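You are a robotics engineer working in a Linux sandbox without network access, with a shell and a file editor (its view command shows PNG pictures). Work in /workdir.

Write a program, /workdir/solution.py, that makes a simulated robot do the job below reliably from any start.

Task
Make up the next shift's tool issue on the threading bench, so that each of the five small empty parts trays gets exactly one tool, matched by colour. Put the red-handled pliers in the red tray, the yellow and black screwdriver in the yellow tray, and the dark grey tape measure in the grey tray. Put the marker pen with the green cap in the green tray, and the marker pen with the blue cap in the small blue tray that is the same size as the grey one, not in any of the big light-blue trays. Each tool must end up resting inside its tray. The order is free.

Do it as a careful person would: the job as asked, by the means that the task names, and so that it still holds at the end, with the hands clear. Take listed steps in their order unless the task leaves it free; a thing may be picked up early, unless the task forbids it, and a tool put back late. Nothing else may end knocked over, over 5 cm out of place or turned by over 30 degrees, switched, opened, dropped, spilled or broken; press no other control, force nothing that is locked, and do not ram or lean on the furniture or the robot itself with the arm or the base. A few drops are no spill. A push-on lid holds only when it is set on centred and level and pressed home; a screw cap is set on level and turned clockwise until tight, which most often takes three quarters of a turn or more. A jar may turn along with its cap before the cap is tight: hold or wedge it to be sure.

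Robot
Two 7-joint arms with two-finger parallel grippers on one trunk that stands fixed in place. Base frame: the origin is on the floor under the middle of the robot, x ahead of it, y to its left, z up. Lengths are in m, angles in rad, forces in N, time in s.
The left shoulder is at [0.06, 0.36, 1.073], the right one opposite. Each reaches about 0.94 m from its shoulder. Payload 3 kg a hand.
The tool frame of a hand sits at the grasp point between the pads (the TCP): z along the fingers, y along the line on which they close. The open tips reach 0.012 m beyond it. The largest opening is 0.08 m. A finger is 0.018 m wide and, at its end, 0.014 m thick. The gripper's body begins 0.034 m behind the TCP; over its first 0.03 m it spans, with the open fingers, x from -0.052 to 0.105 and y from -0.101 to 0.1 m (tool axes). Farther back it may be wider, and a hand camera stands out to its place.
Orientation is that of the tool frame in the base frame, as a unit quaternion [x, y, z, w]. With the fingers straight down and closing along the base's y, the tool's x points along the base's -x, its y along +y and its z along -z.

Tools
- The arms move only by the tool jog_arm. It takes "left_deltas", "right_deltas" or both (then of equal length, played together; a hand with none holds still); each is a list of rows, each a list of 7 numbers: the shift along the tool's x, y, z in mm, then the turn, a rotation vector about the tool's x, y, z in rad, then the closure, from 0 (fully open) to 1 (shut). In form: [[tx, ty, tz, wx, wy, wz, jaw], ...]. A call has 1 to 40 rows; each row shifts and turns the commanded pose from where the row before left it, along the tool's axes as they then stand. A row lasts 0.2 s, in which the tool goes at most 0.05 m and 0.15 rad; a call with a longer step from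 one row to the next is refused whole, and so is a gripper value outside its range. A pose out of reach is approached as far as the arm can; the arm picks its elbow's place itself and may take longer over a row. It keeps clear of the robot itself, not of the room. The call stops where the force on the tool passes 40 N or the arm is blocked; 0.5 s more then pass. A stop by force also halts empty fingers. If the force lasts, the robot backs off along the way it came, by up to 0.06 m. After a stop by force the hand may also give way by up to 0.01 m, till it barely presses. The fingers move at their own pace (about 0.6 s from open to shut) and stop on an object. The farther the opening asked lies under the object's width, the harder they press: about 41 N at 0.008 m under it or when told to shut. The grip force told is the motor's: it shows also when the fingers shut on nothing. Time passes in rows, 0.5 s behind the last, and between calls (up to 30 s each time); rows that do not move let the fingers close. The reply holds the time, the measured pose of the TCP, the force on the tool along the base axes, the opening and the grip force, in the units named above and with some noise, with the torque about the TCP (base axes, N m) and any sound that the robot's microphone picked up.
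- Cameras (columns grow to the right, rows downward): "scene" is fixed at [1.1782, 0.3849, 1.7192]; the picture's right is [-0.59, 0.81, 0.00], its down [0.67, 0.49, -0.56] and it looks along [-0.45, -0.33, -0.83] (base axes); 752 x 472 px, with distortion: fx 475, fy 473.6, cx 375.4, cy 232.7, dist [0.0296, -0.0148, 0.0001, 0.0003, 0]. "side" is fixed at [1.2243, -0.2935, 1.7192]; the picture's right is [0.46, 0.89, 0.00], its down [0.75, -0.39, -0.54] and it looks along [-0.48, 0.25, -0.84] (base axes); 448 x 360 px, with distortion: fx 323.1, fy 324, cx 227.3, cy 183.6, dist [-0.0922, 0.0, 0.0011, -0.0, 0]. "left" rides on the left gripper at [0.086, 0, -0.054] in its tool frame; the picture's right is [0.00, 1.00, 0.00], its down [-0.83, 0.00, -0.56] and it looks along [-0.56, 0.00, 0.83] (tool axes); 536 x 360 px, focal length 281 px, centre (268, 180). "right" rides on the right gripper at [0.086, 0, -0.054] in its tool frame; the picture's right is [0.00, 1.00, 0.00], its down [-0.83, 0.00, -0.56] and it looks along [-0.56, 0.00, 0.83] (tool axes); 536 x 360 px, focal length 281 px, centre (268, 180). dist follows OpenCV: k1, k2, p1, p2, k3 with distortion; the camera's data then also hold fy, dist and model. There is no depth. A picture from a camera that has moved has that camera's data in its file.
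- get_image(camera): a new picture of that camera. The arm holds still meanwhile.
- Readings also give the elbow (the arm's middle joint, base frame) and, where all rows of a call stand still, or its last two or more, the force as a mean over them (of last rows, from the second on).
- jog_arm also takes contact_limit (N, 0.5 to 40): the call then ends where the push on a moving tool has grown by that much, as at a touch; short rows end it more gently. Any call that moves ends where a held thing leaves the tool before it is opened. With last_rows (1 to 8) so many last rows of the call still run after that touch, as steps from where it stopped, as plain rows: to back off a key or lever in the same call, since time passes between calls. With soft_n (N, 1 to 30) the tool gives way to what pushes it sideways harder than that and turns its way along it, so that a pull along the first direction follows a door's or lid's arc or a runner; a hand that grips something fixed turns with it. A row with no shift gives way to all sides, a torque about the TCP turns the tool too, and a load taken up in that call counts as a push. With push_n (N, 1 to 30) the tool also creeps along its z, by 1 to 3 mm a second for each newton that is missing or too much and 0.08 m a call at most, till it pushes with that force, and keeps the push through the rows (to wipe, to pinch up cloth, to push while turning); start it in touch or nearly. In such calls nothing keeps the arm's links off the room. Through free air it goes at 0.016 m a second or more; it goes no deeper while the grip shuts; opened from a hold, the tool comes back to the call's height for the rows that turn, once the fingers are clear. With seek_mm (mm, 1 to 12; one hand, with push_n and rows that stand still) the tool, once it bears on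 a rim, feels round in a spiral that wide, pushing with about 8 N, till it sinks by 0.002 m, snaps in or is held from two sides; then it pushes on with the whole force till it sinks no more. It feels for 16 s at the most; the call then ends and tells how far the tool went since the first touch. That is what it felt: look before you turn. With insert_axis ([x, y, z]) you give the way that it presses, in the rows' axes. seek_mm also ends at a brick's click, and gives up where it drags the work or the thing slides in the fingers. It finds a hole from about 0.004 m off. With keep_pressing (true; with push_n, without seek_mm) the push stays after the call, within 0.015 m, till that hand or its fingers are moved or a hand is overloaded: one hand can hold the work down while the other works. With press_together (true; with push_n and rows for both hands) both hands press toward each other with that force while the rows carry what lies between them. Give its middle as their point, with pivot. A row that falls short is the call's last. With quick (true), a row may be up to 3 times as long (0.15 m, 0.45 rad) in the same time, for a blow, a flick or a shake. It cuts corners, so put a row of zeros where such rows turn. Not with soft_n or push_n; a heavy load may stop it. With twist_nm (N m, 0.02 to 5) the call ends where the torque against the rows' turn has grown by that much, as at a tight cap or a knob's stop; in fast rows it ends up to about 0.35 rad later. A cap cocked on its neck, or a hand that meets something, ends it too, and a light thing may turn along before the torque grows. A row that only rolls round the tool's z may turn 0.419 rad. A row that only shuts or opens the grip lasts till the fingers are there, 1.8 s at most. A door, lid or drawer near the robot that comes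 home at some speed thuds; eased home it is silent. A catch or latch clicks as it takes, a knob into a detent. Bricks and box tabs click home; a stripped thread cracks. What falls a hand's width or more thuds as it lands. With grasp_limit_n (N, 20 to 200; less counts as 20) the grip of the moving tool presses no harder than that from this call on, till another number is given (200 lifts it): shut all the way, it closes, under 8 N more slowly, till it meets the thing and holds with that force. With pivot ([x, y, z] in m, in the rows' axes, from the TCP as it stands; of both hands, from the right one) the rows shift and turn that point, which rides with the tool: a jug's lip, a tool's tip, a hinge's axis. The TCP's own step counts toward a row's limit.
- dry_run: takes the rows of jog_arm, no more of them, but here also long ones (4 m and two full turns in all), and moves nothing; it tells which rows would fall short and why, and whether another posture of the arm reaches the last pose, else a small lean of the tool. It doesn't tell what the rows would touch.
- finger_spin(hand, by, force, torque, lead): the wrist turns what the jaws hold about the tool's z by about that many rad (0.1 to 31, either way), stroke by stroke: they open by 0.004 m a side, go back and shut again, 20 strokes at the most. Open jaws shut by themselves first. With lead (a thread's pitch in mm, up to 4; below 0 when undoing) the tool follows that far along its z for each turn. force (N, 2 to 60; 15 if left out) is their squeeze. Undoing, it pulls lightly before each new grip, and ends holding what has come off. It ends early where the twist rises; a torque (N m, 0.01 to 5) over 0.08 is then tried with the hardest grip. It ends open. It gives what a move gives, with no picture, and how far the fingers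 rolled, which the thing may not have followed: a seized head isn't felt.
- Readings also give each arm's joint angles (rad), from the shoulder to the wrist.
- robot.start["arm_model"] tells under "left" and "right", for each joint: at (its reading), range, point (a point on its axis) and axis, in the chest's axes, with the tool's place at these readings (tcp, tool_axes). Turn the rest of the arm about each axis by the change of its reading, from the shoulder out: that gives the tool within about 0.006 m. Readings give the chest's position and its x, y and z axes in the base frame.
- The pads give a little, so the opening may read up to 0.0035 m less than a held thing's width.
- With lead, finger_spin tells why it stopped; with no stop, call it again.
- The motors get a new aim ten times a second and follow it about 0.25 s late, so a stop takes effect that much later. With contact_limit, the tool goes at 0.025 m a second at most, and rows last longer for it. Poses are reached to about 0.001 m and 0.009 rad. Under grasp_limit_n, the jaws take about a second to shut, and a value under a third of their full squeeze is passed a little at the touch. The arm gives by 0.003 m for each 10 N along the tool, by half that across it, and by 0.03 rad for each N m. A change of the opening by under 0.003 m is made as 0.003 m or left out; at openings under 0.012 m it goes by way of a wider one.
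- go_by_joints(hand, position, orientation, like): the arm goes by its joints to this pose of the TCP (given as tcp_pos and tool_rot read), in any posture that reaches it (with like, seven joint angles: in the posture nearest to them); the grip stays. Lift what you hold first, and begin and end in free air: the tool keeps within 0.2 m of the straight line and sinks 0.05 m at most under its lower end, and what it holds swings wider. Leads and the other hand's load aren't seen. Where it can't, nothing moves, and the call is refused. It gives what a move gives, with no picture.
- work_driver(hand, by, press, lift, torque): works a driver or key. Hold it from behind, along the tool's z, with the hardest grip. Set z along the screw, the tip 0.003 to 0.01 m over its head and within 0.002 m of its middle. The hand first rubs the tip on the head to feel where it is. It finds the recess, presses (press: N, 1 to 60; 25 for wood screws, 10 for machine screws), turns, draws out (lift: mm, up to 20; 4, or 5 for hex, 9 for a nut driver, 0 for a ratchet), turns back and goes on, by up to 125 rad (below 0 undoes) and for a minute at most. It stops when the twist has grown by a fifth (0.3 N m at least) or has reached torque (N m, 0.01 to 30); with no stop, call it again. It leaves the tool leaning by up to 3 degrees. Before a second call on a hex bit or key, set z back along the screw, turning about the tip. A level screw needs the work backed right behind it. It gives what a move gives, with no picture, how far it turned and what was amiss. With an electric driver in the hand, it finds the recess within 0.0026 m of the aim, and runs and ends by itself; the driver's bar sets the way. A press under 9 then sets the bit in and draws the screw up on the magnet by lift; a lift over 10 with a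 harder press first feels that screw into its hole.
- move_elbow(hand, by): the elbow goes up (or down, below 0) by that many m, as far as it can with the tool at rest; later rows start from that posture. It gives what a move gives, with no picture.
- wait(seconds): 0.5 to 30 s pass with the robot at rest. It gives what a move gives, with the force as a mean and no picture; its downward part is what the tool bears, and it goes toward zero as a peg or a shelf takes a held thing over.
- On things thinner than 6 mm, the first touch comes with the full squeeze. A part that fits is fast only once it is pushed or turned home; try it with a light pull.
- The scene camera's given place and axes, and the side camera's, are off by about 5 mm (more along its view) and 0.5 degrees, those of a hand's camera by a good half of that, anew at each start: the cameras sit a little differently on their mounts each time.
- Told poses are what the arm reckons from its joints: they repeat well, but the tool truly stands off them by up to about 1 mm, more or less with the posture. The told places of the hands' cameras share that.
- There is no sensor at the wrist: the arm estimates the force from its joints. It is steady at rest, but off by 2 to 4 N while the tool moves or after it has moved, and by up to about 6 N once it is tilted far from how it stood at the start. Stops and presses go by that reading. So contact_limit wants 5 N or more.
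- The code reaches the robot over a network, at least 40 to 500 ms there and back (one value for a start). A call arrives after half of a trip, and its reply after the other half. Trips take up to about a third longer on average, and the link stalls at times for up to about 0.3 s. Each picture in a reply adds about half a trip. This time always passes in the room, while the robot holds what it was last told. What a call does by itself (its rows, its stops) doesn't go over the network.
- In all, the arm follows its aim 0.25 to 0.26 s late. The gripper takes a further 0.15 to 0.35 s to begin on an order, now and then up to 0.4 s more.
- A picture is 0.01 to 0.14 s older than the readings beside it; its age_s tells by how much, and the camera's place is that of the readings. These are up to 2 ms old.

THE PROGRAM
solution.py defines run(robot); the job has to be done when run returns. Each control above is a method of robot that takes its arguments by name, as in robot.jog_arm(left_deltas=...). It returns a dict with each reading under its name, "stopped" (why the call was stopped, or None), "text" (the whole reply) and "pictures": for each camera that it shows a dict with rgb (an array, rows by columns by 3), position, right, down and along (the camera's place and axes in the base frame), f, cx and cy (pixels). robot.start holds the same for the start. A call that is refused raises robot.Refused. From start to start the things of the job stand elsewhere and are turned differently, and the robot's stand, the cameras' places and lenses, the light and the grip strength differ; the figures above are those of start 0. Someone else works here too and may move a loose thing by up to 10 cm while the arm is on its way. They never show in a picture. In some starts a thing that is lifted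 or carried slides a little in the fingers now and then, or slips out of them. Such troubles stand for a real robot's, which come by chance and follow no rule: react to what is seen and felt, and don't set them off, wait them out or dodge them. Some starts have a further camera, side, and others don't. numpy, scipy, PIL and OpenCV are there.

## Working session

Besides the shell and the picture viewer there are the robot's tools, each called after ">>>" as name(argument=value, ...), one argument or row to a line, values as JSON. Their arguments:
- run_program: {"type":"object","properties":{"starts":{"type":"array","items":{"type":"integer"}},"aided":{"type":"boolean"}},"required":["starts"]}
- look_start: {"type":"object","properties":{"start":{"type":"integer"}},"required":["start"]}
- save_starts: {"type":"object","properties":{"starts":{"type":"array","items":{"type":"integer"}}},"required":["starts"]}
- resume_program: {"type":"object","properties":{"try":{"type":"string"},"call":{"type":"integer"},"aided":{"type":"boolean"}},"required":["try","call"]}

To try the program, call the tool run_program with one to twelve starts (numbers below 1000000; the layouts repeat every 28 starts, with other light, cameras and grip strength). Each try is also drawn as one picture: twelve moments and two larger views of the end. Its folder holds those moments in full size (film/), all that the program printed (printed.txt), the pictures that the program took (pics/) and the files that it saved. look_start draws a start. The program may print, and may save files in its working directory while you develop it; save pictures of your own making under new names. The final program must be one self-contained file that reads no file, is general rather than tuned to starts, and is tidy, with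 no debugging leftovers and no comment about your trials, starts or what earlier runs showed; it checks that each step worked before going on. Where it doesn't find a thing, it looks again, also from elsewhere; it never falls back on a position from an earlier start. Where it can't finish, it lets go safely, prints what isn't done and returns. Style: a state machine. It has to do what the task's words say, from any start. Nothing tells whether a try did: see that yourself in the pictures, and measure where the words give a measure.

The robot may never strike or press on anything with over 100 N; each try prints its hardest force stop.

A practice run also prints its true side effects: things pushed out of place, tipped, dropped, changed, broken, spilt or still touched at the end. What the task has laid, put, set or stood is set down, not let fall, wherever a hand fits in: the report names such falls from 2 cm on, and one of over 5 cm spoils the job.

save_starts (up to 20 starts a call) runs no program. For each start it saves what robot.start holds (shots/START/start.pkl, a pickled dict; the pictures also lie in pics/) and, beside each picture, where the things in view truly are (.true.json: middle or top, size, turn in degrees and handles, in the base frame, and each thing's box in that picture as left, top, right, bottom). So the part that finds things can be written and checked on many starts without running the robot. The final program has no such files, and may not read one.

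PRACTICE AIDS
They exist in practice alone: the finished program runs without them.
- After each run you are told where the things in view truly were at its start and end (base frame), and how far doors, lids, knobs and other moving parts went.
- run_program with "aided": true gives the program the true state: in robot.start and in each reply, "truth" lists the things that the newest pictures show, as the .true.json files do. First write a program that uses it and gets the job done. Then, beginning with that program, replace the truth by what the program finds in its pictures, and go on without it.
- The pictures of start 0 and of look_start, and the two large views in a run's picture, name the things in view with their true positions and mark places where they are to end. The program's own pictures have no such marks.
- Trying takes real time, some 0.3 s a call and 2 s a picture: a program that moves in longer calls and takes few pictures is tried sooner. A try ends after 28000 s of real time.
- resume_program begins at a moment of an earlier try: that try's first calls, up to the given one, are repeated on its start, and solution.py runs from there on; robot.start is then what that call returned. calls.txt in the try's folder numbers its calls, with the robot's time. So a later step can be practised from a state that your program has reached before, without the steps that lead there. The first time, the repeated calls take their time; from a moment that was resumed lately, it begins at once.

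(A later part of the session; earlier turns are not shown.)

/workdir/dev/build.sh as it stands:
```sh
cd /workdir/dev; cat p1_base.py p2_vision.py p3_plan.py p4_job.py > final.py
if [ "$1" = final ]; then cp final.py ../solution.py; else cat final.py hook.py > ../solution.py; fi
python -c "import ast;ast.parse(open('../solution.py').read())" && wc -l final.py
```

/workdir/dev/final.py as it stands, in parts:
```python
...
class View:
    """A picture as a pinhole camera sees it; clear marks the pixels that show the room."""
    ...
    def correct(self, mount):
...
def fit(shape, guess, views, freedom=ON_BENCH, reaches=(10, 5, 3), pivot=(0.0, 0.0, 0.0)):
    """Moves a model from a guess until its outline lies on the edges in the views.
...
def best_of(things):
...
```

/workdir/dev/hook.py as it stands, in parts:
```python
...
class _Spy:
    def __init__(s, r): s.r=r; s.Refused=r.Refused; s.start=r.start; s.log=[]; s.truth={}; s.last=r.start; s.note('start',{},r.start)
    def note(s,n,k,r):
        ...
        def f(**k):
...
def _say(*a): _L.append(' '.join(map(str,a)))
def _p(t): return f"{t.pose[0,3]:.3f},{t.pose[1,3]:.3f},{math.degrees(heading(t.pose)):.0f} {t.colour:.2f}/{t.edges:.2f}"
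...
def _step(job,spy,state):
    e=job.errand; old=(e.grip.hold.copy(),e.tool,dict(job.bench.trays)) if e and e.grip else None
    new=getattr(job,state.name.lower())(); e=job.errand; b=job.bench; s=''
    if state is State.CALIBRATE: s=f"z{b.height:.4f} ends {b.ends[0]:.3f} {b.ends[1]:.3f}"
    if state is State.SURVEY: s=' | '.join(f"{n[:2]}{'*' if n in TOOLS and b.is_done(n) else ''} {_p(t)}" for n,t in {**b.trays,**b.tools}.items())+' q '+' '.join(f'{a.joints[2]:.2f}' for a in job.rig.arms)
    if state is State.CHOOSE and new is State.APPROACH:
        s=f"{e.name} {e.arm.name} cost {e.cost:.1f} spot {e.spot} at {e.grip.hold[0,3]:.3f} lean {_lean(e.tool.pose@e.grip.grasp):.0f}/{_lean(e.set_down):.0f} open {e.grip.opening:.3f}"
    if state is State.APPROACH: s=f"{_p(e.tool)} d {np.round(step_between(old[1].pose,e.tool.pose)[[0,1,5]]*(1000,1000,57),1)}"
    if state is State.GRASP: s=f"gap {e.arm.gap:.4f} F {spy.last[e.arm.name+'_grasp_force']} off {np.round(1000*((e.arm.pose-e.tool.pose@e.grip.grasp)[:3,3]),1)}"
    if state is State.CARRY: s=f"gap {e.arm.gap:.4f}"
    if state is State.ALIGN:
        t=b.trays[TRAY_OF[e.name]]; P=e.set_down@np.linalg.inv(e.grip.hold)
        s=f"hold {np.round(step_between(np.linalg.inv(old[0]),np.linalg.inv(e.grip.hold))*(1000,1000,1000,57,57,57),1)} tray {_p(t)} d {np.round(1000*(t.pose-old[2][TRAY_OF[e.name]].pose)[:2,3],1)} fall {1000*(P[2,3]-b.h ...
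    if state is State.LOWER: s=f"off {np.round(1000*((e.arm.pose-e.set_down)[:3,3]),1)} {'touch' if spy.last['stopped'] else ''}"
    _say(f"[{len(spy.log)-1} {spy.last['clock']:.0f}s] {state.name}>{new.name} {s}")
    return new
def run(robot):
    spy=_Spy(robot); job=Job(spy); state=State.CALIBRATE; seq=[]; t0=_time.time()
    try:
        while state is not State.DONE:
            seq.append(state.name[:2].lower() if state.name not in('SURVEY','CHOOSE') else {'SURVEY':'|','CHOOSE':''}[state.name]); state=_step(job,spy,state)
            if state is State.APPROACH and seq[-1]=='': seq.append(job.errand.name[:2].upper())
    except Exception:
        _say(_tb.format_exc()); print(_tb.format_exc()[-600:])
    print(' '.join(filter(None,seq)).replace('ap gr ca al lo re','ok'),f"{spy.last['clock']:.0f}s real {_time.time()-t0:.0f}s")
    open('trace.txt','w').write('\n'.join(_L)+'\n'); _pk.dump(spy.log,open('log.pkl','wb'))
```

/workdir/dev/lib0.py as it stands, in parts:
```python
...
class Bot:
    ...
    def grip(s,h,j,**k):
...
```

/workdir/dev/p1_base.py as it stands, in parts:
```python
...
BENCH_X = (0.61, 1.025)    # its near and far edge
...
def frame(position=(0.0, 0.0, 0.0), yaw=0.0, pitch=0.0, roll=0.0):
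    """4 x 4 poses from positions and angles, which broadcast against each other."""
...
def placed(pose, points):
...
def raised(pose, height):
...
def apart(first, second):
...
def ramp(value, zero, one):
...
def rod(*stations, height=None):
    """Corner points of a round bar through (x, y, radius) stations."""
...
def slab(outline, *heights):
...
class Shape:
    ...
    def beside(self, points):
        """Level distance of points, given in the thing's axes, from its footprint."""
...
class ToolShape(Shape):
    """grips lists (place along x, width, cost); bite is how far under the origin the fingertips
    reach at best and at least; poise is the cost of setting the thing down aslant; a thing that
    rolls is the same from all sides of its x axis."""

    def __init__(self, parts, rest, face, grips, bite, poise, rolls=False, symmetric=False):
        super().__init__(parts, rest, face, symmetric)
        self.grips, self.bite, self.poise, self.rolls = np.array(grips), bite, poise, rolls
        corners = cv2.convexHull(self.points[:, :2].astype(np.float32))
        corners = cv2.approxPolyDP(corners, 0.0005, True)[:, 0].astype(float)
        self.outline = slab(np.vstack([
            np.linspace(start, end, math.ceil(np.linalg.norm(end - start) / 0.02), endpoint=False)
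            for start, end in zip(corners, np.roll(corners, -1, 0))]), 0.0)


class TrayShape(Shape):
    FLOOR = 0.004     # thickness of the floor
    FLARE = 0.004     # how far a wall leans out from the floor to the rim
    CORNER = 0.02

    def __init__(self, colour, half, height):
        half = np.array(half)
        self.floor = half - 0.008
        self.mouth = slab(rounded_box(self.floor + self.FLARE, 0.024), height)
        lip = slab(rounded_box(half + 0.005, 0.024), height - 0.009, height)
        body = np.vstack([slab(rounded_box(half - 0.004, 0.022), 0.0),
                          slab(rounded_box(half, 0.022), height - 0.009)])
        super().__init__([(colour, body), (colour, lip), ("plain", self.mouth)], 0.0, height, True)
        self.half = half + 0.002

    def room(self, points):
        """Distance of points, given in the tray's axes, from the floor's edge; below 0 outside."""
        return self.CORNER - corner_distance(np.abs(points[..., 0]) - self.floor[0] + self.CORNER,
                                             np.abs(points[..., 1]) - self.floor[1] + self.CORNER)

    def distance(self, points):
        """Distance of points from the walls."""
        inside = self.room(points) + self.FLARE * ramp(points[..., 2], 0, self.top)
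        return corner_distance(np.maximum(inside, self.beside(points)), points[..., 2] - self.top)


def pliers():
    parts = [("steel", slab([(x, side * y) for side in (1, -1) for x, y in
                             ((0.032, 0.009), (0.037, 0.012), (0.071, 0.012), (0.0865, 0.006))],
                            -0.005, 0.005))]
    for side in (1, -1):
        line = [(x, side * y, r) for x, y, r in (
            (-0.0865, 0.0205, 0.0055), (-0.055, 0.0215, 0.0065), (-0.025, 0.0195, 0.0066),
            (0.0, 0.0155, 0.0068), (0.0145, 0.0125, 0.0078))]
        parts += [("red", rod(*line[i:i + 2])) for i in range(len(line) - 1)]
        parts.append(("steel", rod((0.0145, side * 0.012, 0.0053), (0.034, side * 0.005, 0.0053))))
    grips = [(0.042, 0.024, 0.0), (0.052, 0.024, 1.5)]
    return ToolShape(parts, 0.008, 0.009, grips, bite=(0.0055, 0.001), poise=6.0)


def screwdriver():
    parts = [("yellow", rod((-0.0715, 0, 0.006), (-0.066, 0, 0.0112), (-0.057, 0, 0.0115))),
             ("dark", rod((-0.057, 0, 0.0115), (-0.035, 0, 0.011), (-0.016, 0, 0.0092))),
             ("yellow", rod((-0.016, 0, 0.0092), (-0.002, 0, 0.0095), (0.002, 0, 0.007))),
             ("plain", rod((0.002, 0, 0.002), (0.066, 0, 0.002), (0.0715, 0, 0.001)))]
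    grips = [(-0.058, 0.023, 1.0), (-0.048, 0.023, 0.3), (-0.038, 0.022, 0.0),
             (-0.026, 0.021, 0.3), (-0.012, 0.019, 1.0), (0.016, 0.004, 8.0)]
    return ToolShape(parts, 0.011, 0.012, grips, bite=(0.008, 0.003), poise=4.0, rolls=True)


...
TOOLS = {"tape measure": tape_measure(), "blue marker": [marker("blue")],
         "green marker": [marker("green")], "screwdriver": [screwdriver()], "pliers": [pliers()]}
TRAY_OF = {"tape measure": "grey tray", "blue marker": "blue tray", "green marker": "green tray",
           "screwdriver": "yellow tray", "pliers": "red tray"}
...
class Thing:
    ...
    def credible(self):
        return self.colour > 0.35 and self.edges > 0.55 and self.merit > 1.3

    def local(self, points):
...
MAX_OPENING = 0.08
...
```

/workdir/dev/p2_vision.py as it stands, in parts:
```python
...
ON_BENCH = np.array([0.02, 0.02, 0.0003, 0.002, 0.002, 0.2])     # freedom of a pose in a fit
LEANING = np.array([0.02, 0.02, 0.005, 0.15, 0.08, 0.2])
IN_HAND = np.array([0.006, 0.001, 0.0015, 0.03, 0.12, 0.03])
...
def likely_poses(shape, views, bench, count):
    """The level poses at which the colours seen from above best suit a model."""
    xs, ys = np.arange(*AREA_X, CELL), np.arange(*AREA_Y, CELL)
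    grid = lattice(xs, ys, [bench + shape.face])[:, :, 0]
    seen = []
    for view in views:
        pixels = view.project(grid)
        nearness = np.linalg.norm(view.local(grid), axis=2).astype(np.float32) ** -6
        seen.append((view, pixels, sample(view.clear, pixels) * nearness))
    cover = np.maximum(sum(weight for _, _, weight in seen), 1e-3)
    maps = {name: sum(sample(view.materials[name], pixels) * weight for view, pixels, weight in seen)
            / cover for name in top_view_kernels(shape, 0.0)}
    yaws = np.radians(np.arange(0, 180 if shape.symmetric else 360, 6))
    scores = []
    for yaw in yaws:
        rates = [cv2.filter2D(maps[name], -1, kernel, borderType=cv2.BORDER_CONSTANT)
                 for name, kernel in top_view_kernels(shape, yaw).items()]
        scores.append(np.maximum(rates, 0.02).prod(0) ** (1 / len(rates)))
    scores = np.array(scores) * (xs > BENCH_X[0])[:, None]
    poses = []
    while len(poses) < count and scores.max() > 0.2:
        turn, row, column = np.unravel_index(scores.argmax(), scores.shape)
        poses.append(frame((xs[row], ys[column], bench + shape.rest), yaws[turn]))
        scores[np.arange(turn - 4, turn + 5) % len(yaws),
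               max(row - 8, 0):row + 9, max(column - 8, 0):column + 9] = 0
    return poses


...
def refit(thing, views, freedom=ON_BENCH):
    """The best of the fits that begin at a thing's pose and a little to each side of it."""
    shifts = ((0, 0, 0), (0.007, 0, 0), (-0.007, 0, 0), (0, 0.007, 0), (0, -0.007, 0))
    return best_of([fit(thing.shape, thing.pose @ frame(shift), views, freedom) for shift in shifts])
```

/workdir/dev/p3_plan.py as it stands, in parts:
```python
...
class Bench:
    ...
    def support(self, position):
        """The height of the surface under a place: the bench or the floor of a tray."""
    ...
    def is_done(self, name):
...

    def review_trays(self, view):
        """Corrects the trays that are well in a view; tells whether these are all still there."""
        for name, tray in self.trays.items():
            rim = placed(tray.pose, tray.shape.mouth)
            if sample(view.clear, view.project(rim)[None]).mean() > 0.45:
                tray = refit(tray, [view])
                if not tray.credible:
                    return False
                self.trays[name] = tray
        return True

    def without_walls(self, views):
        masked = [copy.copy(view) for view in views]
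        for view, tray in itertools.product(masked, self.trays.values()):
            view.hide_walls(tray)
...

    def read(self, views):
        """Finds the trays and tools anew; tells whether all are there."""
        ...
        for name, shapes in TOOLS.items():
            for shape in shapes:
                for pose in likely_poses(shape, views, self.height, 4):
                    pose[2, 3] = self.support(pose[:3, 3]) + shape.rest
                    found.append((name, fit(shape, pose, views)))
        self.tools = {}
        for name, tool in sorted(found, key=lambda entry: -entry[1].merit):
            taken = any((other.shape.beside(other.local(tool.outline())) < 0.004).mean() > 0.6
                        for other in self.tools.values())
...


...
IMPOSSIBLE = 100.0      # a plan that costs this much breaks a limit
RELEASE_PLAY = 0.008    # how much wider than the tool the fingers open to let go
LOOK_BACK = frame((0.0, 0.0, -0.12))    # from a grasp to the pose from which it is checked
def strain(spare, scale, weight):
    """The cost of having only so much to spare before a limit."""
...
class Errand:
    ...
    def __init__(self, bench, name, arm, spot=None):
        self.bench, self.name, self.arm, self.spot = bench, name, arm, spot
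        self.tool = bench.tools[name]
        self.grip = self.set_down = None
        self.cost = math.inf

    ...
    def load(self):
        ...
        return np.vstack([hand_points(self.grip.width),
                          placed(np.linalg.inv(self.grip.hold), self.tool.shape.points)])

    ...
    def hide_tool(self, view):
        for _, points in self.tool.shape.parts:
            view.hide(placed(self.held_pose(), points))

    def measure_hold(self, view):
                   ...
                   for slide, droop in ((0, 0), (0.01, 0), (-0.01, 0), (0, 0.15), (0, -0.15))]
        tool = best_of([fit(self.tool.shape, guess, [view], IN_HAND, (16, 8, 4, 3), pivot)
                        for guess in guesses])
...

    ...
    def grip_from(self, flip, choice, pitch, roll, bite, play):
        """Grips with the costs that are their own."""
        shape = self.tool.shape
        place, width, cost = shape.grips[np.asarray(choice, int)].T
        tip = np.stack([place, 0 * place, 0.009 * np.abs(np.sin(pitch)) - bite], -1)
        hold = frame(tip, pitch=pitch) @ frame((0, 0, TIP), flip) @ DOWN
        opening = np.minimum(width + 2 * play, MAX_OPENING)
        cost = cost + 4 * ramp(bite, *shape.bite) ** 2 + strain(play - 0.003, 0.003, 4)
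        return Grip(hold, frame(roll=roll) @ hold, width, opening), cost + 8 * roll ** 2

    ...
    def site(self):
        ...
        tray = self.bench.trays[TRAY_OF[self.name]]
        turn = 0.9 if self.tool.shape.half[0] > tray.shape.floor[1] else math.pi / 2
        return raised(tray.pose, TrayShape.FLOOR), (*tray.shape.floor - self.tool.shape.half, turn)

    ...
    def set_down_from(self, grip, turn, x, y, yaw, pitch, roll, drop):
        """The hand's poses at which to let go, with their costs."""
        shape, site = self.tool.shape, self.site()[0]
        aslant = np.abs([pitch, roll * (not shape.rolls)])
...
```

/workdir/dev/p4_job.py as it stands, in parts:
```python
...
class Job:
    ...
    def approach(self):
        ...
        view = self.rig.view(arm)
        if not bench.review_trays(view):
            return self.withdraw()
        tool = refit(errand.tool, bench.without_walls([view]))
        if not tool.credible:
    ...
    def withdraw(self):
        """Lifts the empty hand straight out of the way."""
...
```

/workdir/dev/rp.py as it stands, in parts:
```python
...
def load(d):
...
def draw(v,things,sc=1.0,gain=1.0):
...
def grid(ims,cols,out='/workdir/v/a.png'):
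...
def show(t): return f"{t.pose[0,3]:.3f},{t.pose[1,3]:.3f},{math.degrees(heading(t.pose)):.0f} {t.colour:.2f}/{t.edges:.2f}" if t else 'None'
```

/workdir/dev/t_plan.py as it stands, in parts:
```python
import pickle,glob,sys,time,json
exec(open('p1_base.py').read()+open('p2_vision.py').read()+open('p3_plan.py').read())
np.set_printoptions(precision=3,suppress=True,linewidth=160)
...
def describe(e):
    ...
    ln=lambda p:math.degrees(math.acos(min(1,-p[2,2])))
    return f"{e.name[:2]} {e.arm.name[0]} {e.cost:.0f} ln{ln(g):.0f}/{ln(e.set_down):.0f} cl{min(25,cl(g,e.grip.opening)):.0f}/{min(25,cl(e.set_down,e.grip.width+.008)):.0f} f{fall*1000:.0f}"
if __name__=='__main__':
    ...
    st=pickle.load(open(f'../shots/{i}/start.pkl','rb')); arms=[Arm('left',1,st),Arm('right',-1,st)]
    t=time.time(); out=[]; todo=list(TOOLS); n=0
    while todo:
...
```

```bash
cd /workdir/dev; python - <<'E'
s=open('p1_base.py').read()
a=s.index('def pliers()'); b=s.index('def screwdriver()')
s=s[:a]+'''def pliers(spread):
    """The pliers with their halves turned apart by this angle."""
    jaw = slab([(0.032, 0.0), (0.032, 0.009), (0.037, 0.012), (0.071, 0.012), (0.0865, 0.006),
                (0.0865, 0.0)], -0.005, 0.005) * (1, -1, 1)
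    line = [(-0.0865, 0.0205, 0.0055), (-0.055, 0.0215, 0.0065), (-0.025, 0.0195, 0.0066),
            (0.0, 0.0155, 0.0068), (0.0145, 0.0125, 0.0078)]
    half = [("red", rod(*line[i:i + 2])) for i in range(len(line) - 1)]
    half += [("steel", jaw), ("steel", rod((0.0145, 0.012, 0.0053), (0.034, 0.005, 0.0053)))]
    swing = frame((0.043, 0, 0), -spread / 2) @ frame((-0.043, 0, 0))
    parts = [(material, placed(swing, points) * (1, side, 1))
             for material, points in half for side in (1, -1)]
    grips = [(place, width + (0.052 - place) * spread, cost) for place, width, cost in (
        (0.01, 0.048, 0.0), (0.002, 0.049, 0.0), (-0.008, 0.051, 0.7), (-0.018, 0.053, 2.5),
        (-0.044, 0.055, 5.0))]
    return ToolShape(parts, 0.008, 0.009, grips, bite=(0.0055, 0.002), poise=6.0)


'''+s[b:]
s=s.replace('''"screwdriver": [screwdriver()], "pliers": [pliers()]}''','''"screwdriver": [screwdriver()],
         "pliers": [pliers(spread) for spread in (0.0, 0.14, 0.28, 0.42)]}''')
open('p1_base.py','w').write(s)
E
sed -i 's/RELEASE_PLAY = 0.008/RELEASE_PLAY = 0.007/' p3_plan.py; sed -i "s/todo=list(TOOLS)/todo=list(TOOLS) if not os.environ.get('ONLY') else [os.environ['ONLY']]/; s/^import pickle/import os,pickle/; s/ f{fall\*1000:.0f}/ f{fall*1000:.0f} x{e.grip.hold[0,3]*1000:.0f}/" t_plan.py; ONLY=pliers python t_plan.py | paste - - 
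```

```text
0 pl r 6 ln15/18 cl24/7 f5 x-1 0.6s	1 pl r 6 ln6/10 cl25/8 f8 x9 0.6s
2 pl r 5 ln9/9 cl25/7 f4 x12 0.6s	3 pl r 6 ln13/12 cl21/7 f3 x13 0.6s
4 pl r 5 ln3/2 cl22/7 f2 x11 0.6s	5 pl r 5 ln8/10 cl25/7 f4 x8 0.6s
6 pl r 11 ln23/28 cl17/6 f13 x5 0.6s	7 pl r 6 ln21/19 cl25/7 f6 x14 0.6s
8 pl r 6 ln8/11 cl12/7 f4 x12 0.6s	9 pl r 12 ln24/22 cl25/7 f17 x-3 0.6s
10 pl r 5 ln8/9 cl13/7 f3 x8 0.6s	11 pl r 6 ln23/20 cl25/7 f5 x15 0.5s
12 pl r 7 ln19/24 cl16/7 f8 x14 0.5s	13 pl r 7 ln4/3 cl9/8 f6 x11 0.6s
14 pl r 5 ln10/10 cl13/7 f4 x-0 0.6s	15 pl r 26 ln29/29 cl25/4 f28 x16 0.5s
16 pl r 5 ln15/13 cl25/7 f4 x13 0.6s	17 pl r 6 ln15/19 cl16/7 f5 x-1 0.6s
18 pl r 8 ln23/20 cl9/8 f7 x15 0.6s	19 pl r 9 ln20/27 cl25/7 f11 x14 0.6s
20 pl r 5 ln5/6 cl12/7 f3 x11 0.7s	21 pl r 5 ln3/3 cl21/7 f2 x11 0.6s
22 pl r 5 ln5/6 cl25/7 f3 x9 0.6s	23 pl r 5 ln12/10 cl14/7 f5 x12 0.6s
24 pl r 23 ln14/31 cl25/5 f27 x-5 0.6s	25 pl r 15 ln21/24 cl20/6 f20 x-2 0.6s
26 pl r 15 ln15/22 cl25/6 f21 x13 0.6s	27 pl r 6 ln16/20 cl12/7 f7 x13 0.6s
```

```bash
cd /workdir/dev; sh build.sh; cat > d2.py <<'E'
from rp import *
import json
def pv(f):
    p=json.load(open(f[:-3]+'json')); p['rgb']=cv2.imread(f)[...,::-1].copy(); v=View(p,.75); v.correct(np.array([-0.0012,-0.0005,0.0009,-0.0035,0.0003,0.0026])); v.clear[255:]=0; return v
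ims=[]
for n in('029','040','060'):
    v=pv(f'../runs/010_start13/pics/{n}_right.png'); res=[]
    for sp in np.arange(0,.7,.1):
        t=best_of([fit(pliers(sp),frame((.665+dx,-.342+dy,.758),math.radians(a)),[v],reaches=(20,10,5,3)) for a in(-25,-32) for dx in(0,.008) for dy in(0,.008)]); res.append(t)
    print(n,[f'{t.colour:.2f}/{t.edges:.2f}' for t in res],show(best_of(res))); ims.append(draw(v,[best_of(res)]))
grid(ims,3)
E
python d2.py
```

```text
1253 final.py
029 ['0.46/0.64', '0.48/0.68', '0.61/0.86', '0.68/0.90', '0.58/0.77', '0.54/0.66', '0.51/0.65'] 0.674,-0.330,-33 0.68/0.90
040 ['0.47/0.64', '0.48/0.70', '0.57/0.81', '0.69/0.97', '0.57/0.82', '0.52/0.68', '0.50/0.64'] 0.674,-0.329,-33 0.69/0.97
060 ['0.49/0.68', '0.50/0.74', '0.62/0.92', '0.67/0.96', '0.54/0.78', '0.50/0.69', '0.48/0.63'] 0.675,-0.329,-33 0.67/0.96
```

```bash
cd /workdir/dev; python - <<'E'
s=open('p1_base.py').read()
s=s.replace('for spread in (0.0, 0.14, 0.28, 0.42)]}','for spread in (0.0, 0.1, 0.2, 0.3, 0.4, 0.5)]}')
s=s.replace('''    rolls is the same from all sides of its x axis."""''','''    rolls is the same from all sides of its x axis. squeezed is its shape once it is gripped."""''')
s=s.replace('''poise, rolls
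        corners''','''poise, rolls
        self.squeezed = self
        corners''')
s=s.replace('''    return ToolShape(parts, 0.008, 0.009, grips, bite=(0.0055, 0.002), poise=6.0)
''','''    shape = ToolShape(parts, 0.008, 0.009, grips, bite=(0.0055, 0.002), poise=6.0)
    if spread:
        shape.squeezed = pliers(0.0)
    return shape
''')
s=s.replace('''        return self.colour > 0.35 and self.edges > 0.55 and self.merit > 1.3
''','''        return self.colour > 0.35 and self.edges > self.shape.LEAST_EDGES and self.merit > 1.3
''')
s=s.replace('''squeezed is its shape once it is gripped."""
''','''squeezed is its shape once it is gripped."""
    LEAST_EDGES = 0.8
''').replace('''class TrayShape(Shape):
''','''class TrayShape(Shape):
    LEAST_EDGES = 0.55
''')
open('p1_base.py','w').write(s)

s=open('p2_vision.py').read()
s=s.replace('''    return best_of([fit(thing.shape, thing.pose @ frame(shift), views, freedom) for shift in shifts])
''','''    fits = [fit(thing.shape, thing.pose @ frame(shift), views, freedom) for shift in shifts]
    return max(fits, key=lambda found: found.merit - 4 * apart(found.pose, thing.pose))
''').replace("(xs > BENCH_X[0])[:, None]","((xs > BENCH_X[0]) & (xs < BENCH_X[1]))[:, None]")
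open('p2_vision.py','w').write(s)

s=open('p3_plan.py').read()
a=s.index('    def review_trays'); b=s.index('    def without_walls')
s=s[:a]+'''    def review_trays(self, view, position):
        """Corrects the trays that stand close to a place by what a view shows of them."""
        for name, tray in self.trays.items():
            if tray.shape.beside(tray.local(position)) < 0.06:
                found = fit(tray.shape, tray.pose, [view], NEARLY_KNOWN)
                self.trays[name] = found if found.credible else tray

'''+s[b:]
s=s.replace('''            for shape in shapes:
                for pose in likely_poses(shape, views, self.height, 4):
                    pose[2, 3] = self.support(pose[:3, 3]) + shape.rest
                    found.append((name, fit(shape, pose, views)))
''','''            for shape in shapes:
                fits = [fit(shape, raised(pose, self.support(pose[:3, 3]) - self.height), views)
                        for pose in likely_poses(shape, views, self.height, 4)]
                found += [(name, tool) for tool in fits]
                if any(tool.edges > 0.95 and tool.merit > 1.5 for tool in fits):
                    break
''')
s=s.replace('''        self.tool = bench.tools[name]
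''','''        self.tool = bench.tools[name]
        self.shape = self.tool.shape.squeezed
''')
s=s.replace("placed(np.linalg.inv(self.grip.hold), self.tool.shape.points)","placed(np.linalg.inv(self.grip.hold), self.shape.points)")
s=s.replace("for _, points in self.tool.shape.parts:","for _, points in self.shape.parts:")
s=s.replace("fit(self.tool.shape, guess, [view], IN_HAND","fit(self.shape, guess, [view], IN_HAND")
s=s.replace('''        shape = self.tool.shape
        place, width, cost = shape.grips[np.asarray(choice, int)].T
''','''        shape, choice = self.shape, np.asarray(choice, int)
        place, width, cost = shape.grips[choice].T
        loose_width = self.tool.shape.grips[choice, 1]
''').replace('''        opening = np.minimum(width + 2 * play, MAX_OPENING)
        cost = cost + 4 * ramp(bite, *shape.bite) ** 2 + strain(play - 0.003, 0.003, 4)
''','''        play = np.minimum(play, (MAX_OPENING - loose_width) / 2)
        opening = loose_width + 2 * play
        cost = cost + 4 * ramp(bite, *shape.bite) ** 2 + strain(play - 0.003, 0.003, 4)
''')
s=s.replace('''        shape = self.tool.shape
        roll = 0.4''','''        shape = self.shape
        roll = 0.4''').replace("self.tool.shape.half","self.shape.half").replace("shape, site = self.tool.shape,","shape, site = self.shape,")
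open('p3_plan.py','w').write(s)

s=open('p2_vision.py').read()
s=s.replace('''LEANING =''','''NEARLY_KNOWN = np.array([0.002, 0.002, 0.0003, 0.002, 0.002, 0.02])
LEANING =''')
open('p2_vision.py','w').write(s)
s=open('p4_job.py').read()
s=s.replace('''        if not bench.review_trays(view):
            return self.withdraw()
''','''        bench.review_trays(view, (errand.tool.pose @ errand.grip.grasp)[:3, 3])
''')
open('p4_job.py','w').write(s)
s=open('hook.py').read()
s=s.replace("f\"{n[:2]}{'*' if n in TOOLS and b.is_done(n) else ''} {_p(t)}\" for n,t in {**b.trays,**b.tools}.items())","f\"{n[:2]}{'*' if n in TOOLS and b.is_done(n) else ''}{TOOLS[n].index(t.shape) or '' if n in TOOLS else ''} {_p(t)}\" for n,t in {**b.trays,**b.tools}.items())")
s=s.replace("    _say(f\"[{len(spy.log)-1}","    spy.states.append((len(spy.log)-1,state.name,new.name,e and e.grip and dict(name=e.name,arm=e.arm.name,hold=e.grip.hold.copy(),old=old and old[0],tool=e.tool.pose,set_down=e.set_down,width=e.grip.width),{n:(t.pose,t.colour,t.edges) for n,t in b.trays.items()},{n:(t.pose,t.colour,t.edges,TOOLS[n].index(t.shape)) for n,t in b.tools.items()}))\n    _say(f\"[{len(spy.log)-1}")
s=s.replace("s.log=[]; s.truth","s.log=[]; s.states=[]; s.truth").replace("_pk.dump(spy.log,open('log.pkl','wb'))","_pk.dump(spy.log,open('log.pkl','wb')); _pk.dump(spy.states,open('states.pkl','wb'))")
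open('hook.py','w').write(s)
E
sh build.sh; ONLY=pliers python t_plan.py 0 15; python d1.py | head -1
```

```text
1261 final.py
0 pl r 6 ln15/18 cl24/7 f5 x-1 0.6s
15 pl r 26 ln29/29 cl25/4 f28 x16 0.5s
read 5.974685192108154
```

>>> run_program(
  starts=[0,3,5,15,18,13,22,9],
  aided=true,
)

```text
start 0: the program ran to its end; ended at 283 s after 127 calls; force stops 0; side effects: none; picture: runs/013_start0/film.png
truly, at the start (base frame, m): pliers middle [0.763, -0.432, 0.758], turned 15.0 degrees; parts tray middle [0.88, -0.31, 0.77], turned 0.0 degrees; cross screwdriver middle [0.67, -0.215, 0.761], turned -24.0 degrees; parts tray middle [0.88, -0.16, 0.77], turned 0.0 degrees; marker pen middle [0.664, 0.032, 0.759], turned -74.0 degrees; parts tray middle [0.824, -0.007, 0.775], turned 177.0 degrees; tape measure middle [0.702, 0.204, 0.783], turned -29.0 degrees; parts tray middle [0.88, 0.16, 0.775], turned 0.0 degrees; marker pen middle [0.668, 0.429, 0.759], turned -96.0 degrees; parts tray middle [0.862, 0.403, 0.775], turned 174.0 degrees
truly, at the end (base frame, m): pliers middle [0.882, -0.303, 0.762], turned 6.0 degrees; parts tray middle [0.88, -0.304, 0.77], turned 0.0 degrees; cross screwdriver middle [0.881, -0.15, 0.765], turned 15.0 degrees; parts tray middle [0.88, -0.16, 0.77], turned 0.0 degrees; marker pen middle [0.819, -0.006, 0.764], turned -156.0 degrees; parts tray middle [0.824, -0.007, 0.775], turned 177.0 degrees; tape measure middle [0.839, 0.172, 0.787], turned -2.0 degrees; parts tray middle [0.88, 0.16, 0.775], turned 0.0 degrees; marker pen middle [0.868, 0.405, 0.763], turned 19.0 degrees; parts tray middle [0.862, 0.403, 0.775], turned 174.0 degrees
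Done: each tool rests in its tray.
ca | TA ok | BL ok | GR ap gr | SC ok | PL ok | GR ok | fi 282s real 920s

start 3: the program ran to its end; ended at 400 s after 173 calls; force stops 0; side effects: none; picture: runs/013_start3/film.png
truly, at the start (base frame, m): pliers middle [0.806, -0.445, 0.758], turned -153.0 degrees; parts tray middle [0.88, -0.31, 0.77], turned 0.0 degrees; cross screwdriver middle [0.756, 0.039, 0.761], turned -90.0 degrees; parts tray middle [0.88, -0.16, 0.77], turned 0.0 degrees; marker pen middle [0.71, 0.115, 0.759], turned 81.0 degrees; parts tray middle [0.88, 0.0, 0.775], turned 0.0 degrees; tape measure middle [0.633, 0.222, 0.783], turned 118.0 degrees; parts tray middle [0.88, 0.16, 0.775], turned 0.0 degrees; marker pen middle [0.718, 0.278, 0.759], turned -104.0 degrees; parts tray middle [0.932, 0.359, 0.775], turned 77.0 degrees
truly, at the end (base frame, m): pliers middle [0.879, -0.303, 0.762], turned 180.0 degrees; parts tray middle [0.88, -0.31, 0.77], turned 0.0 degrees; cross screwdriver middle [0.756, 0.039, 0.761], turned -87.0 degrees; parts tray middle [0.88, -0.16, 0.77], turned 0.0 degrees; marker pen middle [0.869, 0.005, 0.762], turned -8.0 degrees; parts tray middle [0.88, 0.0, 0.775], turned 0.0 degrees; tape measure middle [0.851, 0.163, 0.787], turned -180.0 degrees; parts tray middle [0.88, 0.16, 0.775], turned 0.0 degrees; marker pen middle [0.925, 0.353, 0.763], turned 72.0 degrees; parts tray middle [0.932, 0.359, 0.775], turned 77.0 degrees
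Not done: the screwdriver was not seen resting in the yellow tray.
ca | TA ok | BL ok | PL ok | GR ok | SC ap gr | SC ap gr | SC ap gr | SC ap gr | SC ap gr | SC ap gr | fi 399s real 1135s

start 5: the program ran to its end; ended at 318 s after 136 calls; force stops 0; side effects: tape measure was dropped, not set down; tape measure was let fall 9 cm into its place; picture: runs/013_start5/film.png
truly, at the start (base frame, m): pliers middle [0.652, -0.506, 0.758], turned -69.0 degrees; parts tray middle [0.85, -0.375, 0.77], turned -140.0 degrees; cross screwdriver middle [0.676, -0.116, 0.761], turned -144.0 degrees; parts tray middle [0.88, -0.11, 0.77], turned 0.0 degrees; marker pen middle [0.648, 0.086, 0.759], turned 61.0 degrees; parts tray middle [0.88, 0.05, 0.775], turned 0.0 degrees; tape measure middle [0.752, 0.398, 0.783], turned -95.0 degrees; parts tray middle [0.88, 0.21, 0.775], turned 0.0 degrees; marker pen middle [0.857, 0.489, 0.759], turned 175.0 degrees; parts tray middle [0.88, 0.37, 0.775], turned 0.0 degrees
truly, at the end (base frame, m): pliers middle [0.857, -0.381, 0.762], turned 40.0 degrees; parts tray middle [0.85, -0.375, 0.77], turned -140.0 degrees; cross screwdriver middle [0.882, -0.126, 0.765], turned -10.0 degrees; parts tray middle [0.88, -0.11, 0.77], turned 0.0 degrees; marker pen middle [0.873, 0.064, 0.763], turned -4.0 degrees; parts tray middle [0.88, 0.05, 0.775], turned 0.0 degrees; tape measure middle [0.828, 0.18, 0.77], turned -3.0 degrees; parts tray middle [0.875, 0.209, 0.775], turned 0.0 degrees; marker pen middle [0.878, 0.355, 0.764], turned 163.0 degrees; parts tray middle [0.88, 0.37, 0.775], turned 0.0 degrees; insulating sleeve middle [0.813, -0.7, 0.823], turned -151.0 degrees; insulating sleeve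 middle [0.868, -0.696, 0.823], turned 115.0 degrees
Done: each tool rests in its tray.
ca | TA ap gr ca re | BL ap gr ca re | GR ap gr | SC ok | PL ok | BL ok | GR ok | fi 317s real 1018s

start 15: the program ran to its end; ended at 237 s after 113 calls; force stops 0; side effects: pliers was let fall 3 cm into its place; picture: runs/013_start15/film.png
truly, at the start (base frame, m): pliers middle [0.693, -0.422, 0.758], turned -62.0 degrees; parts tray middle [0.951, -0.388, 0.77], turned 105.0 degrees; cross screwdriver middle [0.687, -0.189, 0.761], turned -157.0 degrees; parts tray middle [0.88, -0.16, 0.77], turned 0.0 degrees; marker pen middle [0.703, -0.055, 0.759], turned 6.0 degrees; parts tray middle [0.88, 0.0, 0.775], turned 0.0 degrees; tape measure middle [0.664, 0.146, 0.783], turned -157.0 degrees; parts tray middle [0.88, 0.16, 0.775], turned 0.0 degrees; marker pen middle [0.722, 0.306, 0.759], turned -80.0 degrees; parts tray middle [0.894, 0.411, 0.775], turned 173.0 degrees
truly, at the end (base frame, m): pliers middle [0.955, -0.379, 0.762], turned 125.0 degrees; parts tray middle [0.951, -0.388, 0.77], turned 105.0 degrees; cross screwdriver middle [0.884, -0.173, 0.765], turned -11.0 degrees; parts tray middle [0.88, -0.16, 0.77], turned 0.0 degrees; marker pen middle [0.869, -0.005, 0.763], turned -28.0 degrees; parts tray middle [0.88, 0.0, 0.775], turned 0.0 degrees; tape measure middle [0.839, 0.171, 0.787], turned -2.0 degrees; parts tray middle [0.88, 0.16, 0.775], turned 0.0 degrees; marker pen middle [0.874, 0.412, 0.763], turned -148.0 degrees; parts tray middle [0.894, 0.411, 0.775], turned 173.0 degrees
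Done: each tool rests in its tray.
ca | TA ok | BL ok | GR ok | SC ok | PL ok | fi 237s real 789s

start 18: the program ran to its end; ended at 244 s after 113 calls; force stops 0; side effects: none; picture: runs/013_start18/film.png
truly, at the start (base frame, m): pliers middle [0.792, -0.498, 0.758], turned -179.0 degrees; parts tray middle [0.9, -0.299, 0.77], turned -138.0 degrees; cross screwdriver middle [0.679, -0.123, 0.761], turned 7.0 degrees; parts tray middle [0.88, -0.11, 0.77], turned 0.0 degrees; marker pen middle [0.736, 0.015, 0.759], turned 90.0 degrees; parts tray middle [0.88, 0.05, 0.775], turned 0.0 degrees; tape measure middle [0.71, 0.247, 0.783], turned -103.0 degrees; parts tray middle [0.88, 0.21, 0.775], turned 0.0 degrees; marker pen middle [0.672, 0.366, 0.759], turned -122.0 degrees; parts tray middle [0.839, 0.482, 0.775], turned -69.0 degrees
truly, at the end (base frame, m): pliers middle [0.895, -0.296, 0.762], turned -138.0 degrees; parts tray middle [0.9, -0.299, 0.77], turned -137.0 degrees; cross screwdriver middle [0.879, -0.098, 0.765], turned 22.0 degrees; parts tray middle [0.88, -0.11, 0.77], turned 0.0 degrees; marker pen middle [0.869, 0.069, 0.763], turned -2.0 degrees; parts tray middle [0.88, 0.05, 0.775], turned 0.0 degrees; tape measure middle [0.837, 0.222, 0.787], turned 1.0 degrees; parts tray middle [0.88, 0.21, 0.775], turned 0.0 degrees; marker pen middle [0.821, 0.474, 0.763], turned -68.0 degrees; parts tray middle [0.839, 0.482, 0.775], turned -69.0 degrees; insulating sleeve middle [0.813, -0.7, 0.823], turned -151.0 degrees; insulating sleeve middle [0.868, -0.696, 0.823], turned 115.0 degrees
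Done: each tool rests in its tray.
ca | TA ok | BL ok | SC ok | GR ok | PL ok | fi 243s real 805s

start 13: the program ran to its end; ended at 233 s after 113 calls; force stops 0; side effects: none; picture: runs/013_start13/film.png
truly, at the start (base frame, m): pliers middle [0.692, -0.291, 0.758], turned -90.0 degrees; parts tray middle [0.836, -0.375, 0.77], turned -84.0 degrees; cross screwdriver middle [0.681, -0.059, 0.761], turned 118.0 degrees; parts tray middle [0.91, -0.148, 0.77], turned 49.0 degrees; marker pen middle [0.674, 0.107, 0.759], turned 43.0 degrees; parts tray middle [0.88, 0.05, 0.775], turned 0.0 degrees; tape measure middle [0.669, 0.238, 0.783], turned -25.0 degrees; parts tray middle [0.88, 0.21, 0.775], turned 0.0 degrees; marker pen middle [0.803, 0.588, 0.759], turned -179.0 degrees; parts tray middle [0.769, 0.383, 0.775], turned 176.0 degrees
truly, at the end (base frame, m): pliers middle [0.83, -0.374, 0.762], turned -85.0 degrees; parts tray middle [0.836, -0.375, 0.77], turned -84.0 degrees; cross screwdriver middle [0.922, -0.162, 0.765], turned 31.0 degrees; parts tray middle [0.91, -0.148, 0.77], turned 49.0 degrees; marker pen middle [0.868, 0.043, 0.763], turned -31.0 degrees; parts tray middle [0.88, 0.05, 0.775], turned 0.0 degrees; tape measure middle [0.842, 0.216, 0.787], turned -1.0 degrees; parts tray middle [0.88, 0.21, 0.775], turned 0.0 degrees; marker pen middle [0.769, 0.38, 0.763], turned 28.0 degrees; parts tray middle [0.769, 0.383, 0.775], turned 176.0 degrees; insulating sleeve middle [0.813, -0.7, 0.823], turned -151.0 degrees; insulating sleeve middle [0.868, -0.696, 0.823], turned 115.0 degrees
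Done: each tool rests in its tray.
ca | TA ok | BL ok | GR ok | SC ok | PL ok | fi 233s real 762s

start 22: the program ran to its end; ended at 249 s after 118 calls; force stops 0; side effects: none; picture: runs/013_start22/film.png
truly, at the start (base frame, m): pliers middle [0.801, -0.589, 0.758], turned 50.0 degrees; parts tray middle [0.813, -0.378, 0.77], turned 15.0 degrees; cross screwdriver middle [0.657, -0.114, 0.761], turned 75.0 degrees; parts tray middle [0.826, -0.206, 0.77], turned 1.0 degrees; marker pen middle [0.735, -0.035, 0.759], turned -79.0 degrees; parts tray middle [0.88, -0.05, 0.775], turned 0.0 degrees; tape measure middle [0.708, 0.093, 0.783], turned 92.0 degrees; parts tray middle [0.88, 0.11, 0.775], turned 0.0 degrees; marker pen middle [0.719, 0.443, 0.759], turned -65.0 degrees; parts tray middle [0.895, 0.312, 0.775], turned -85.0 degrees
truly, at the end (base frame, m): pliers middle [0.816, -0.386, 0.762], turned 13.0 degrees; parts tray middle [0.813, -0.378, 0.77], turned 15.0 degrees; cross screwdriver middle [0.825, -0.193, 0.765], turned 20.0 degrees; parts tray middle [0.826, -0.206, 0.77], turned 1.0 degrees; marker pen middle [0.87, -0.069, 0.763], turned 5.0 degrees; parts tray middle [0.88, -0.05, 0.775], turned 0.0 degrees; tape measure middle [0.842, 0.117, 0.787], turned 180.0 degrees; parts tray middle [0.88, 0.11, 0.775], turned 0.0 degrees; marker pen middle [0.88, 0.314, 0.763], turned -81.0 degrees; parts tray middle [0.895, 0.312, 0.775], turned -85.0 degrees
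Done: each tool rests in its tray.
ca | TA ok | BL ok | SC ok | PL ap gr ca al lo ca al lo re | GR ok | fi 249s real 834s

start 9: the program ran to its end; ended at 294 s after 128 calls; force stops 0; side effects: none; picture: runs/013_start9/film.png
truly, at the start (base frame, m): pliers middle [0.711, -0.515, 0.758], turned 44.0 degrees; parts tray middle [0.908, -0.402, 0.77], turned -116.0 degrees; cross screwdriver middle [0.682, -0.206, 0.761], turned -18.0 degrees; parts tray middle [0.88, -0.16, 0.77], turned 0.0 degrees; marker pen middle [0.717, 0.198, 0.759], turned -100.0 degrees; parts tray middle [0.88, 0.0, 0.775], turned 0.0 degrees; tape measure middle [0.662, 0.172, 0.783], turned -85.0 degrees; parts tray middle [0.88, 0.16, 0.775], turned 0.0 degrees; marker pen middle [0.639, 0.421, 0.759], turned -71.0 degrees; parts tray middle [0.804, 0.397, 0.775], turned 77.0 degrees
truly, at the end (base frame, m): pliers middle [0.921, -0.405, 0.762], turned 43.0 degrees; parts tray middle [0.908, -0.402, 0.77], turned -116.0 degrees; cross screwdriver middle [0.879, -0.147, 0.765], turned 17.0 degrees; parts tray middle [0.88, -0.16, 0.77], turned 0.0 degrees; marker pen middle [0.869, 0.02, 0.763], turned -3.0 degrees; parts tray middle [0.88, 0.0, 0.775], turned 0.0 degrees; tape measure middle [0.843, 0.169, 0.787], turned -1.0 degrees; parts tray middle [0.88, 0.16, 0.775], turned 0.0 degrees; marker pen middle [0.805, 0.394, 0.763], turned -76.0 degrees; parts tray middle [0.804, 0.397, 0.775], turned 77.0 degrees
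Done: each tool rests in its tray.
ca | TA ok | BL ok | GR ap gr ca re | SC ok | PL ok | GR ok | fi 293s real 895s
```

```bash
cd /workdir; for n in 5 9; do echo == $n; grep -v 'SURVEY>\|>SURVEY $' runs/013_start$n/trace.txt | cut -c1-170 | head -24; done; echo == 3; grep -v 'SURVEY>' runs/013_start3/trace.txt | tail -12 | cut -c1-150; echo == 0;  grep -A3 'green marker' runs/013_start0/trace.txt | cut -c1-330|head -5; echo == 22; grep -A9 'pliers' runs/013_start22/trace.txt | cut -c1-170
```

```text
== 5
[12 14s] CALIBRATE>SURVEY z0.7497 ends -0.570 0.680
[18 21s] CHOOSE>APPROACH tape measure left cost 7.0 spot None at 0.002 lean 8/8 open 0.073
[20 33s] APPROACH>GRASP 0.752,0.400,85 0.66/0.95 d [ 1.2  1.7 -0.9]
[24 41s] GRASP>CARRY gap 0.0317 F 35.1 off [ 0.2 -0.1 -0. ]
STOP 25 stopped in row 22 (left hand): the held thing left the tool; the commanded pose is now the measured one
[25 46s] CARRY>RELEASE gap 0.0000
[32 56s] CHOOSE>APPROACH blue marker left cost 5.6 spot None at 0.055 lean 14/10 open 0.038
[34 69s] APPROACH>GRASP 0.858,0.488,175 0.93/1.00 d [1.1 0.7 0.1]
[38 79s] GRASP>CARRY gap 0.0190 F 34.8 off [-0.1 -0.8  0.4]
STOP 39 stopped in row 6 (left hand): the held thing left the tool; the commanded pose is now the measured one
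[39 81s] CARRY>RELEASE gap 0.0000
[46 91s] CHOOSE>APPROACH green marker left cost 4.6 spot None at -0.044 lean 21/16 open 0.035
[48 101s] APPROACH>GRASP 0.648,0.086,61 0.85/1.00 d [ 0.7 -0.3 -0.2]
[54 115s] GRASP>SURVEY gap 0.0351 F 0.1 off [ 0.1  0.5 87.1]
[60 121s] CHOOSE>APPROACH screwdriver right cost 3.0 spot None at -0.040 lean 11/12 open 0.046
[62 133s] APPROACH>GRASP 0.677,-0.115,-144 0.64/1.00 d [ 0.1 -0.8 -0.8]
[66 144s] GRASP>CARRY gap 0.0226 F 34.6 off [ 0.3 -0.2 -0.5]
[67 150s] CARRY>ALIGN gap 0.0226
[68 150s] ALIGN>LOWER hold [-2.2 -0.1 -5.8 -0.1  7.4  0.4] tray 0.880,-0.110,-0 0.92/1.00 d [-0.4  0.5] fall 3
[71 159s] LOWER>RELEASE off [-0.8  0.7  0.3] 
[79 170s] CHOOSE>APPROACH pliers right cost 5.2 spot None at 0.008 lean 9/11 open 0.072
[81 184s] APPROACH>GRASP 0.659,-0.504,-69 0.70/1.00 d [0.4 0.9 0.1]
[85 196s] GRASP>CARRY gap 0.0473 F 35.1 off [-0.4  0.5  0.1]
[86 202s] CARRY>ALIGN gap 0.0473
== 9
[12 12s] CALIBRATE>SURVEY z0.7499 ends -0.622 0.630
[18 19s] CHOOSE>APPROACH tape measure left cost 0.6 spot None at 0.002 lean 11/11 open 0.073
[20 30s] APPROACH>GRASP 0.662,0.173,93 0.67/0.93 d [-1.1 -0.9  1.2]
[24 38s] GRASP>CARRY gap 0.0322 F 25.7 off [-0.3 -0.1  0.5]
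[25 43s] CARRY>ALIGN gap 0.0322
[26 43s] ALIGN>LOWER hold [-1.3 -0.1 -4.  -0.3  0.9  1.1] tray 0.881,0.160,0 0.66/1.00 d [0. 0.] fall 0
[29 52s] LOWER>RELEASE off [-0.7 -0.5  0.9] 
[37 64s] CHOOSE>APPROACH blue marker left cost 1.9 spot None at -0.026 lean 7/2 open 0.045
[39 74s] APPROACH>GRASP 0.641,0.422,-71 0.90/1.00 d [0.  0.3 0.3]
[43 84s] GRASP>CARRY gap 0.0158 F 26.0 off [-0.6 -0.   0.3]
[44 87s] CARRY>ALIGN gap 0.0158
[45 87s] ALIGN>LOWER hold [-3.3 -0.1  1.1 -0.   1.3  0.1] tray 0.805,0.396,77 0.91/1.00 d [-0.6  0.2] fall 6
[48 97s] LOWER>RELEASE off [0.5 0.1 0.6] 
[56 107s] CHOOSE>APPROACH green marker left cost 8.6 spot None at -0.031 lean 28/23 open 0.033
[58 121s] APPROACH>GRASP 0.719,0.197,-101 0.91/0.99 d [0.6 1.2 0.1]
[62 132s] GRASP>CARRY gap 0.0158 F 26.0 off [ 0.2 -0.2  1.7]
STOP 63 stopped in row 6 (left hand): the held thing left the tool; the commanded pose is now the measured one
[63 133s] CARRY>RELEASE gap 0.0000
[70 145s] CHOOSE>APPROACH screwdriver right cost 1.4 spot None at -0.041 lean 12/12 open 0.048
[72 158s] APPROACH>GRASP 0.680,-0.205,-18 0.63/0.93 d [ 0.3  0.9 -0.7]
[76 168s] GRASP>CARRY gap 0.0223 F 26.1 off [ 0.   0.3 -0.1]
[77 172s] CARRY>ALIGN gap 0.0223
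[78 172s] ALIGN>LOWER hold [ 0.  -0.7 -2.2 -0.2  4.2 -0.3] tray 0.880,-0.160,0 0.87/1.00 d [-0.2 -0.4] fall 4
[81 181s] LOWER>RELEASE off [ 0.3  0.3 -1.2] 
== 3
[127 294s] GRASP>SURVEY gap 0.0118 F 0.0 off [-0.8 -1.8 87.9]
[133 300s] CHOOSE>APPROACH screwdriver right cost 19.6 spot None at 0.019 lean 21/15 open 0.012
[135 311s] APPROACH>GRASP 0.757,0.038,-88 0.66/0.98 d [ 3.2  0.1 -0.4]
[141 326s] GRASP>SURVEY gap 0.0120 F 0.0 off [-0.3  0.1 87.9]
[147 332s] CHOOSE>APPROACH screwdriver right cost 19.7 spot None at 0.018 lean 20/14 open 0.012
[149 343s] APPROACH>GRASP 0.757,0.038,-88 0.66/0.98 d [ 2.7  0.  -0.4]
[155 357s] GRASP>SURVEY gap 0.0120 F 0.0 off [-1.4 -2.6 88.2]
[161 364s] CHOOSE>APPROACH screwdriver right cost 19.6 spot None at 0.018 lean 20/13 open 0.013
[163 381s] APPROACH>GRASP 0.757,0.038,-88 0.66/0.98 d [ 2.8 -0.3 -0.5]
[167 393s] GRASP>SURVEY gap 0.0127 F 0.1 off [-2.  -0.6 87.6]
[173 399s] CHOOSE>FINISH 
[173 399s] FINISH>DONE 
== 0
[56 110s] CHOOSE>APPROACH green marker left cost 3.2 spot None at -0.044 lean 17/12 open 0.041
[58 120s] APPROACH>GRASP 0.666,0.034,-74 0.93/1.00 d [0.1 0.6 0.7]
[64 134s] GRASP>SURVEY gap 0.0400 F 0.1 off [ 0.1  0.4 86.5]
[70 141s] SURVEY>CHOOSE re 0.881,-0.310,0 0.76/1.00 | ye 0.881,-0.159,0 0.90/0.97 | gr 0.825,-0.006,177 0.87/0.96 | gr 0.881,0.161,0 0.57/0.99 | bl 0.863,0.404,174 0.78/1.00 | gr 0.656,-0.062,-77 0.89/1.00 | pl 0.764,-0.425,16 0.66/1.00 | bl* 0.868,0.407,19 0.67/1.00 | sc 0.669,-0.215,-24 0.62/0.98 | ta* 0.838,0.173,178 0.59/1.0
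--
== 22
[75 146s] CHOOSE>APPROACH pliers right cost 4.8 spot None at 0.009 lean 7/5 open 0.073
[77 157s] APPROACH>GRASP 0.796,-0.584,50 0.67/1.00 d [2.2 0.2 0.2]
[81 169s] GRASP>CARRY gap 0.0480 F 35.3 off [-0.4 -0.3 -0.3]
[82 173s] CARRY>ALIGN gap 0.0476
[83 173s] ALIGN>LOWER hold [-6.1  0.1  1.3  1.  -1.1  1. ] tray 0.813,-0.380,16 0.98/0.95 d [0.7 0.2] fall 5
[86 181s] LOWER>CARRY off [ 0.4 -0.1 11.8] touch
[87 182s] CARRY>ALIGN gap 0.0476
[88 182s] ALIGN>LOWER hold [ 1.9 -0.5 -0.9 -0.1 -8.8  1.3] tray 0.813,-0.379,15 0.95/1.00 d [-0.4  0.8] fall 5
[91 191s] LOWER>RELEASE off [0.4 0.4 6.2] touch
[93 194s] RELEASE>SURVEY 
```

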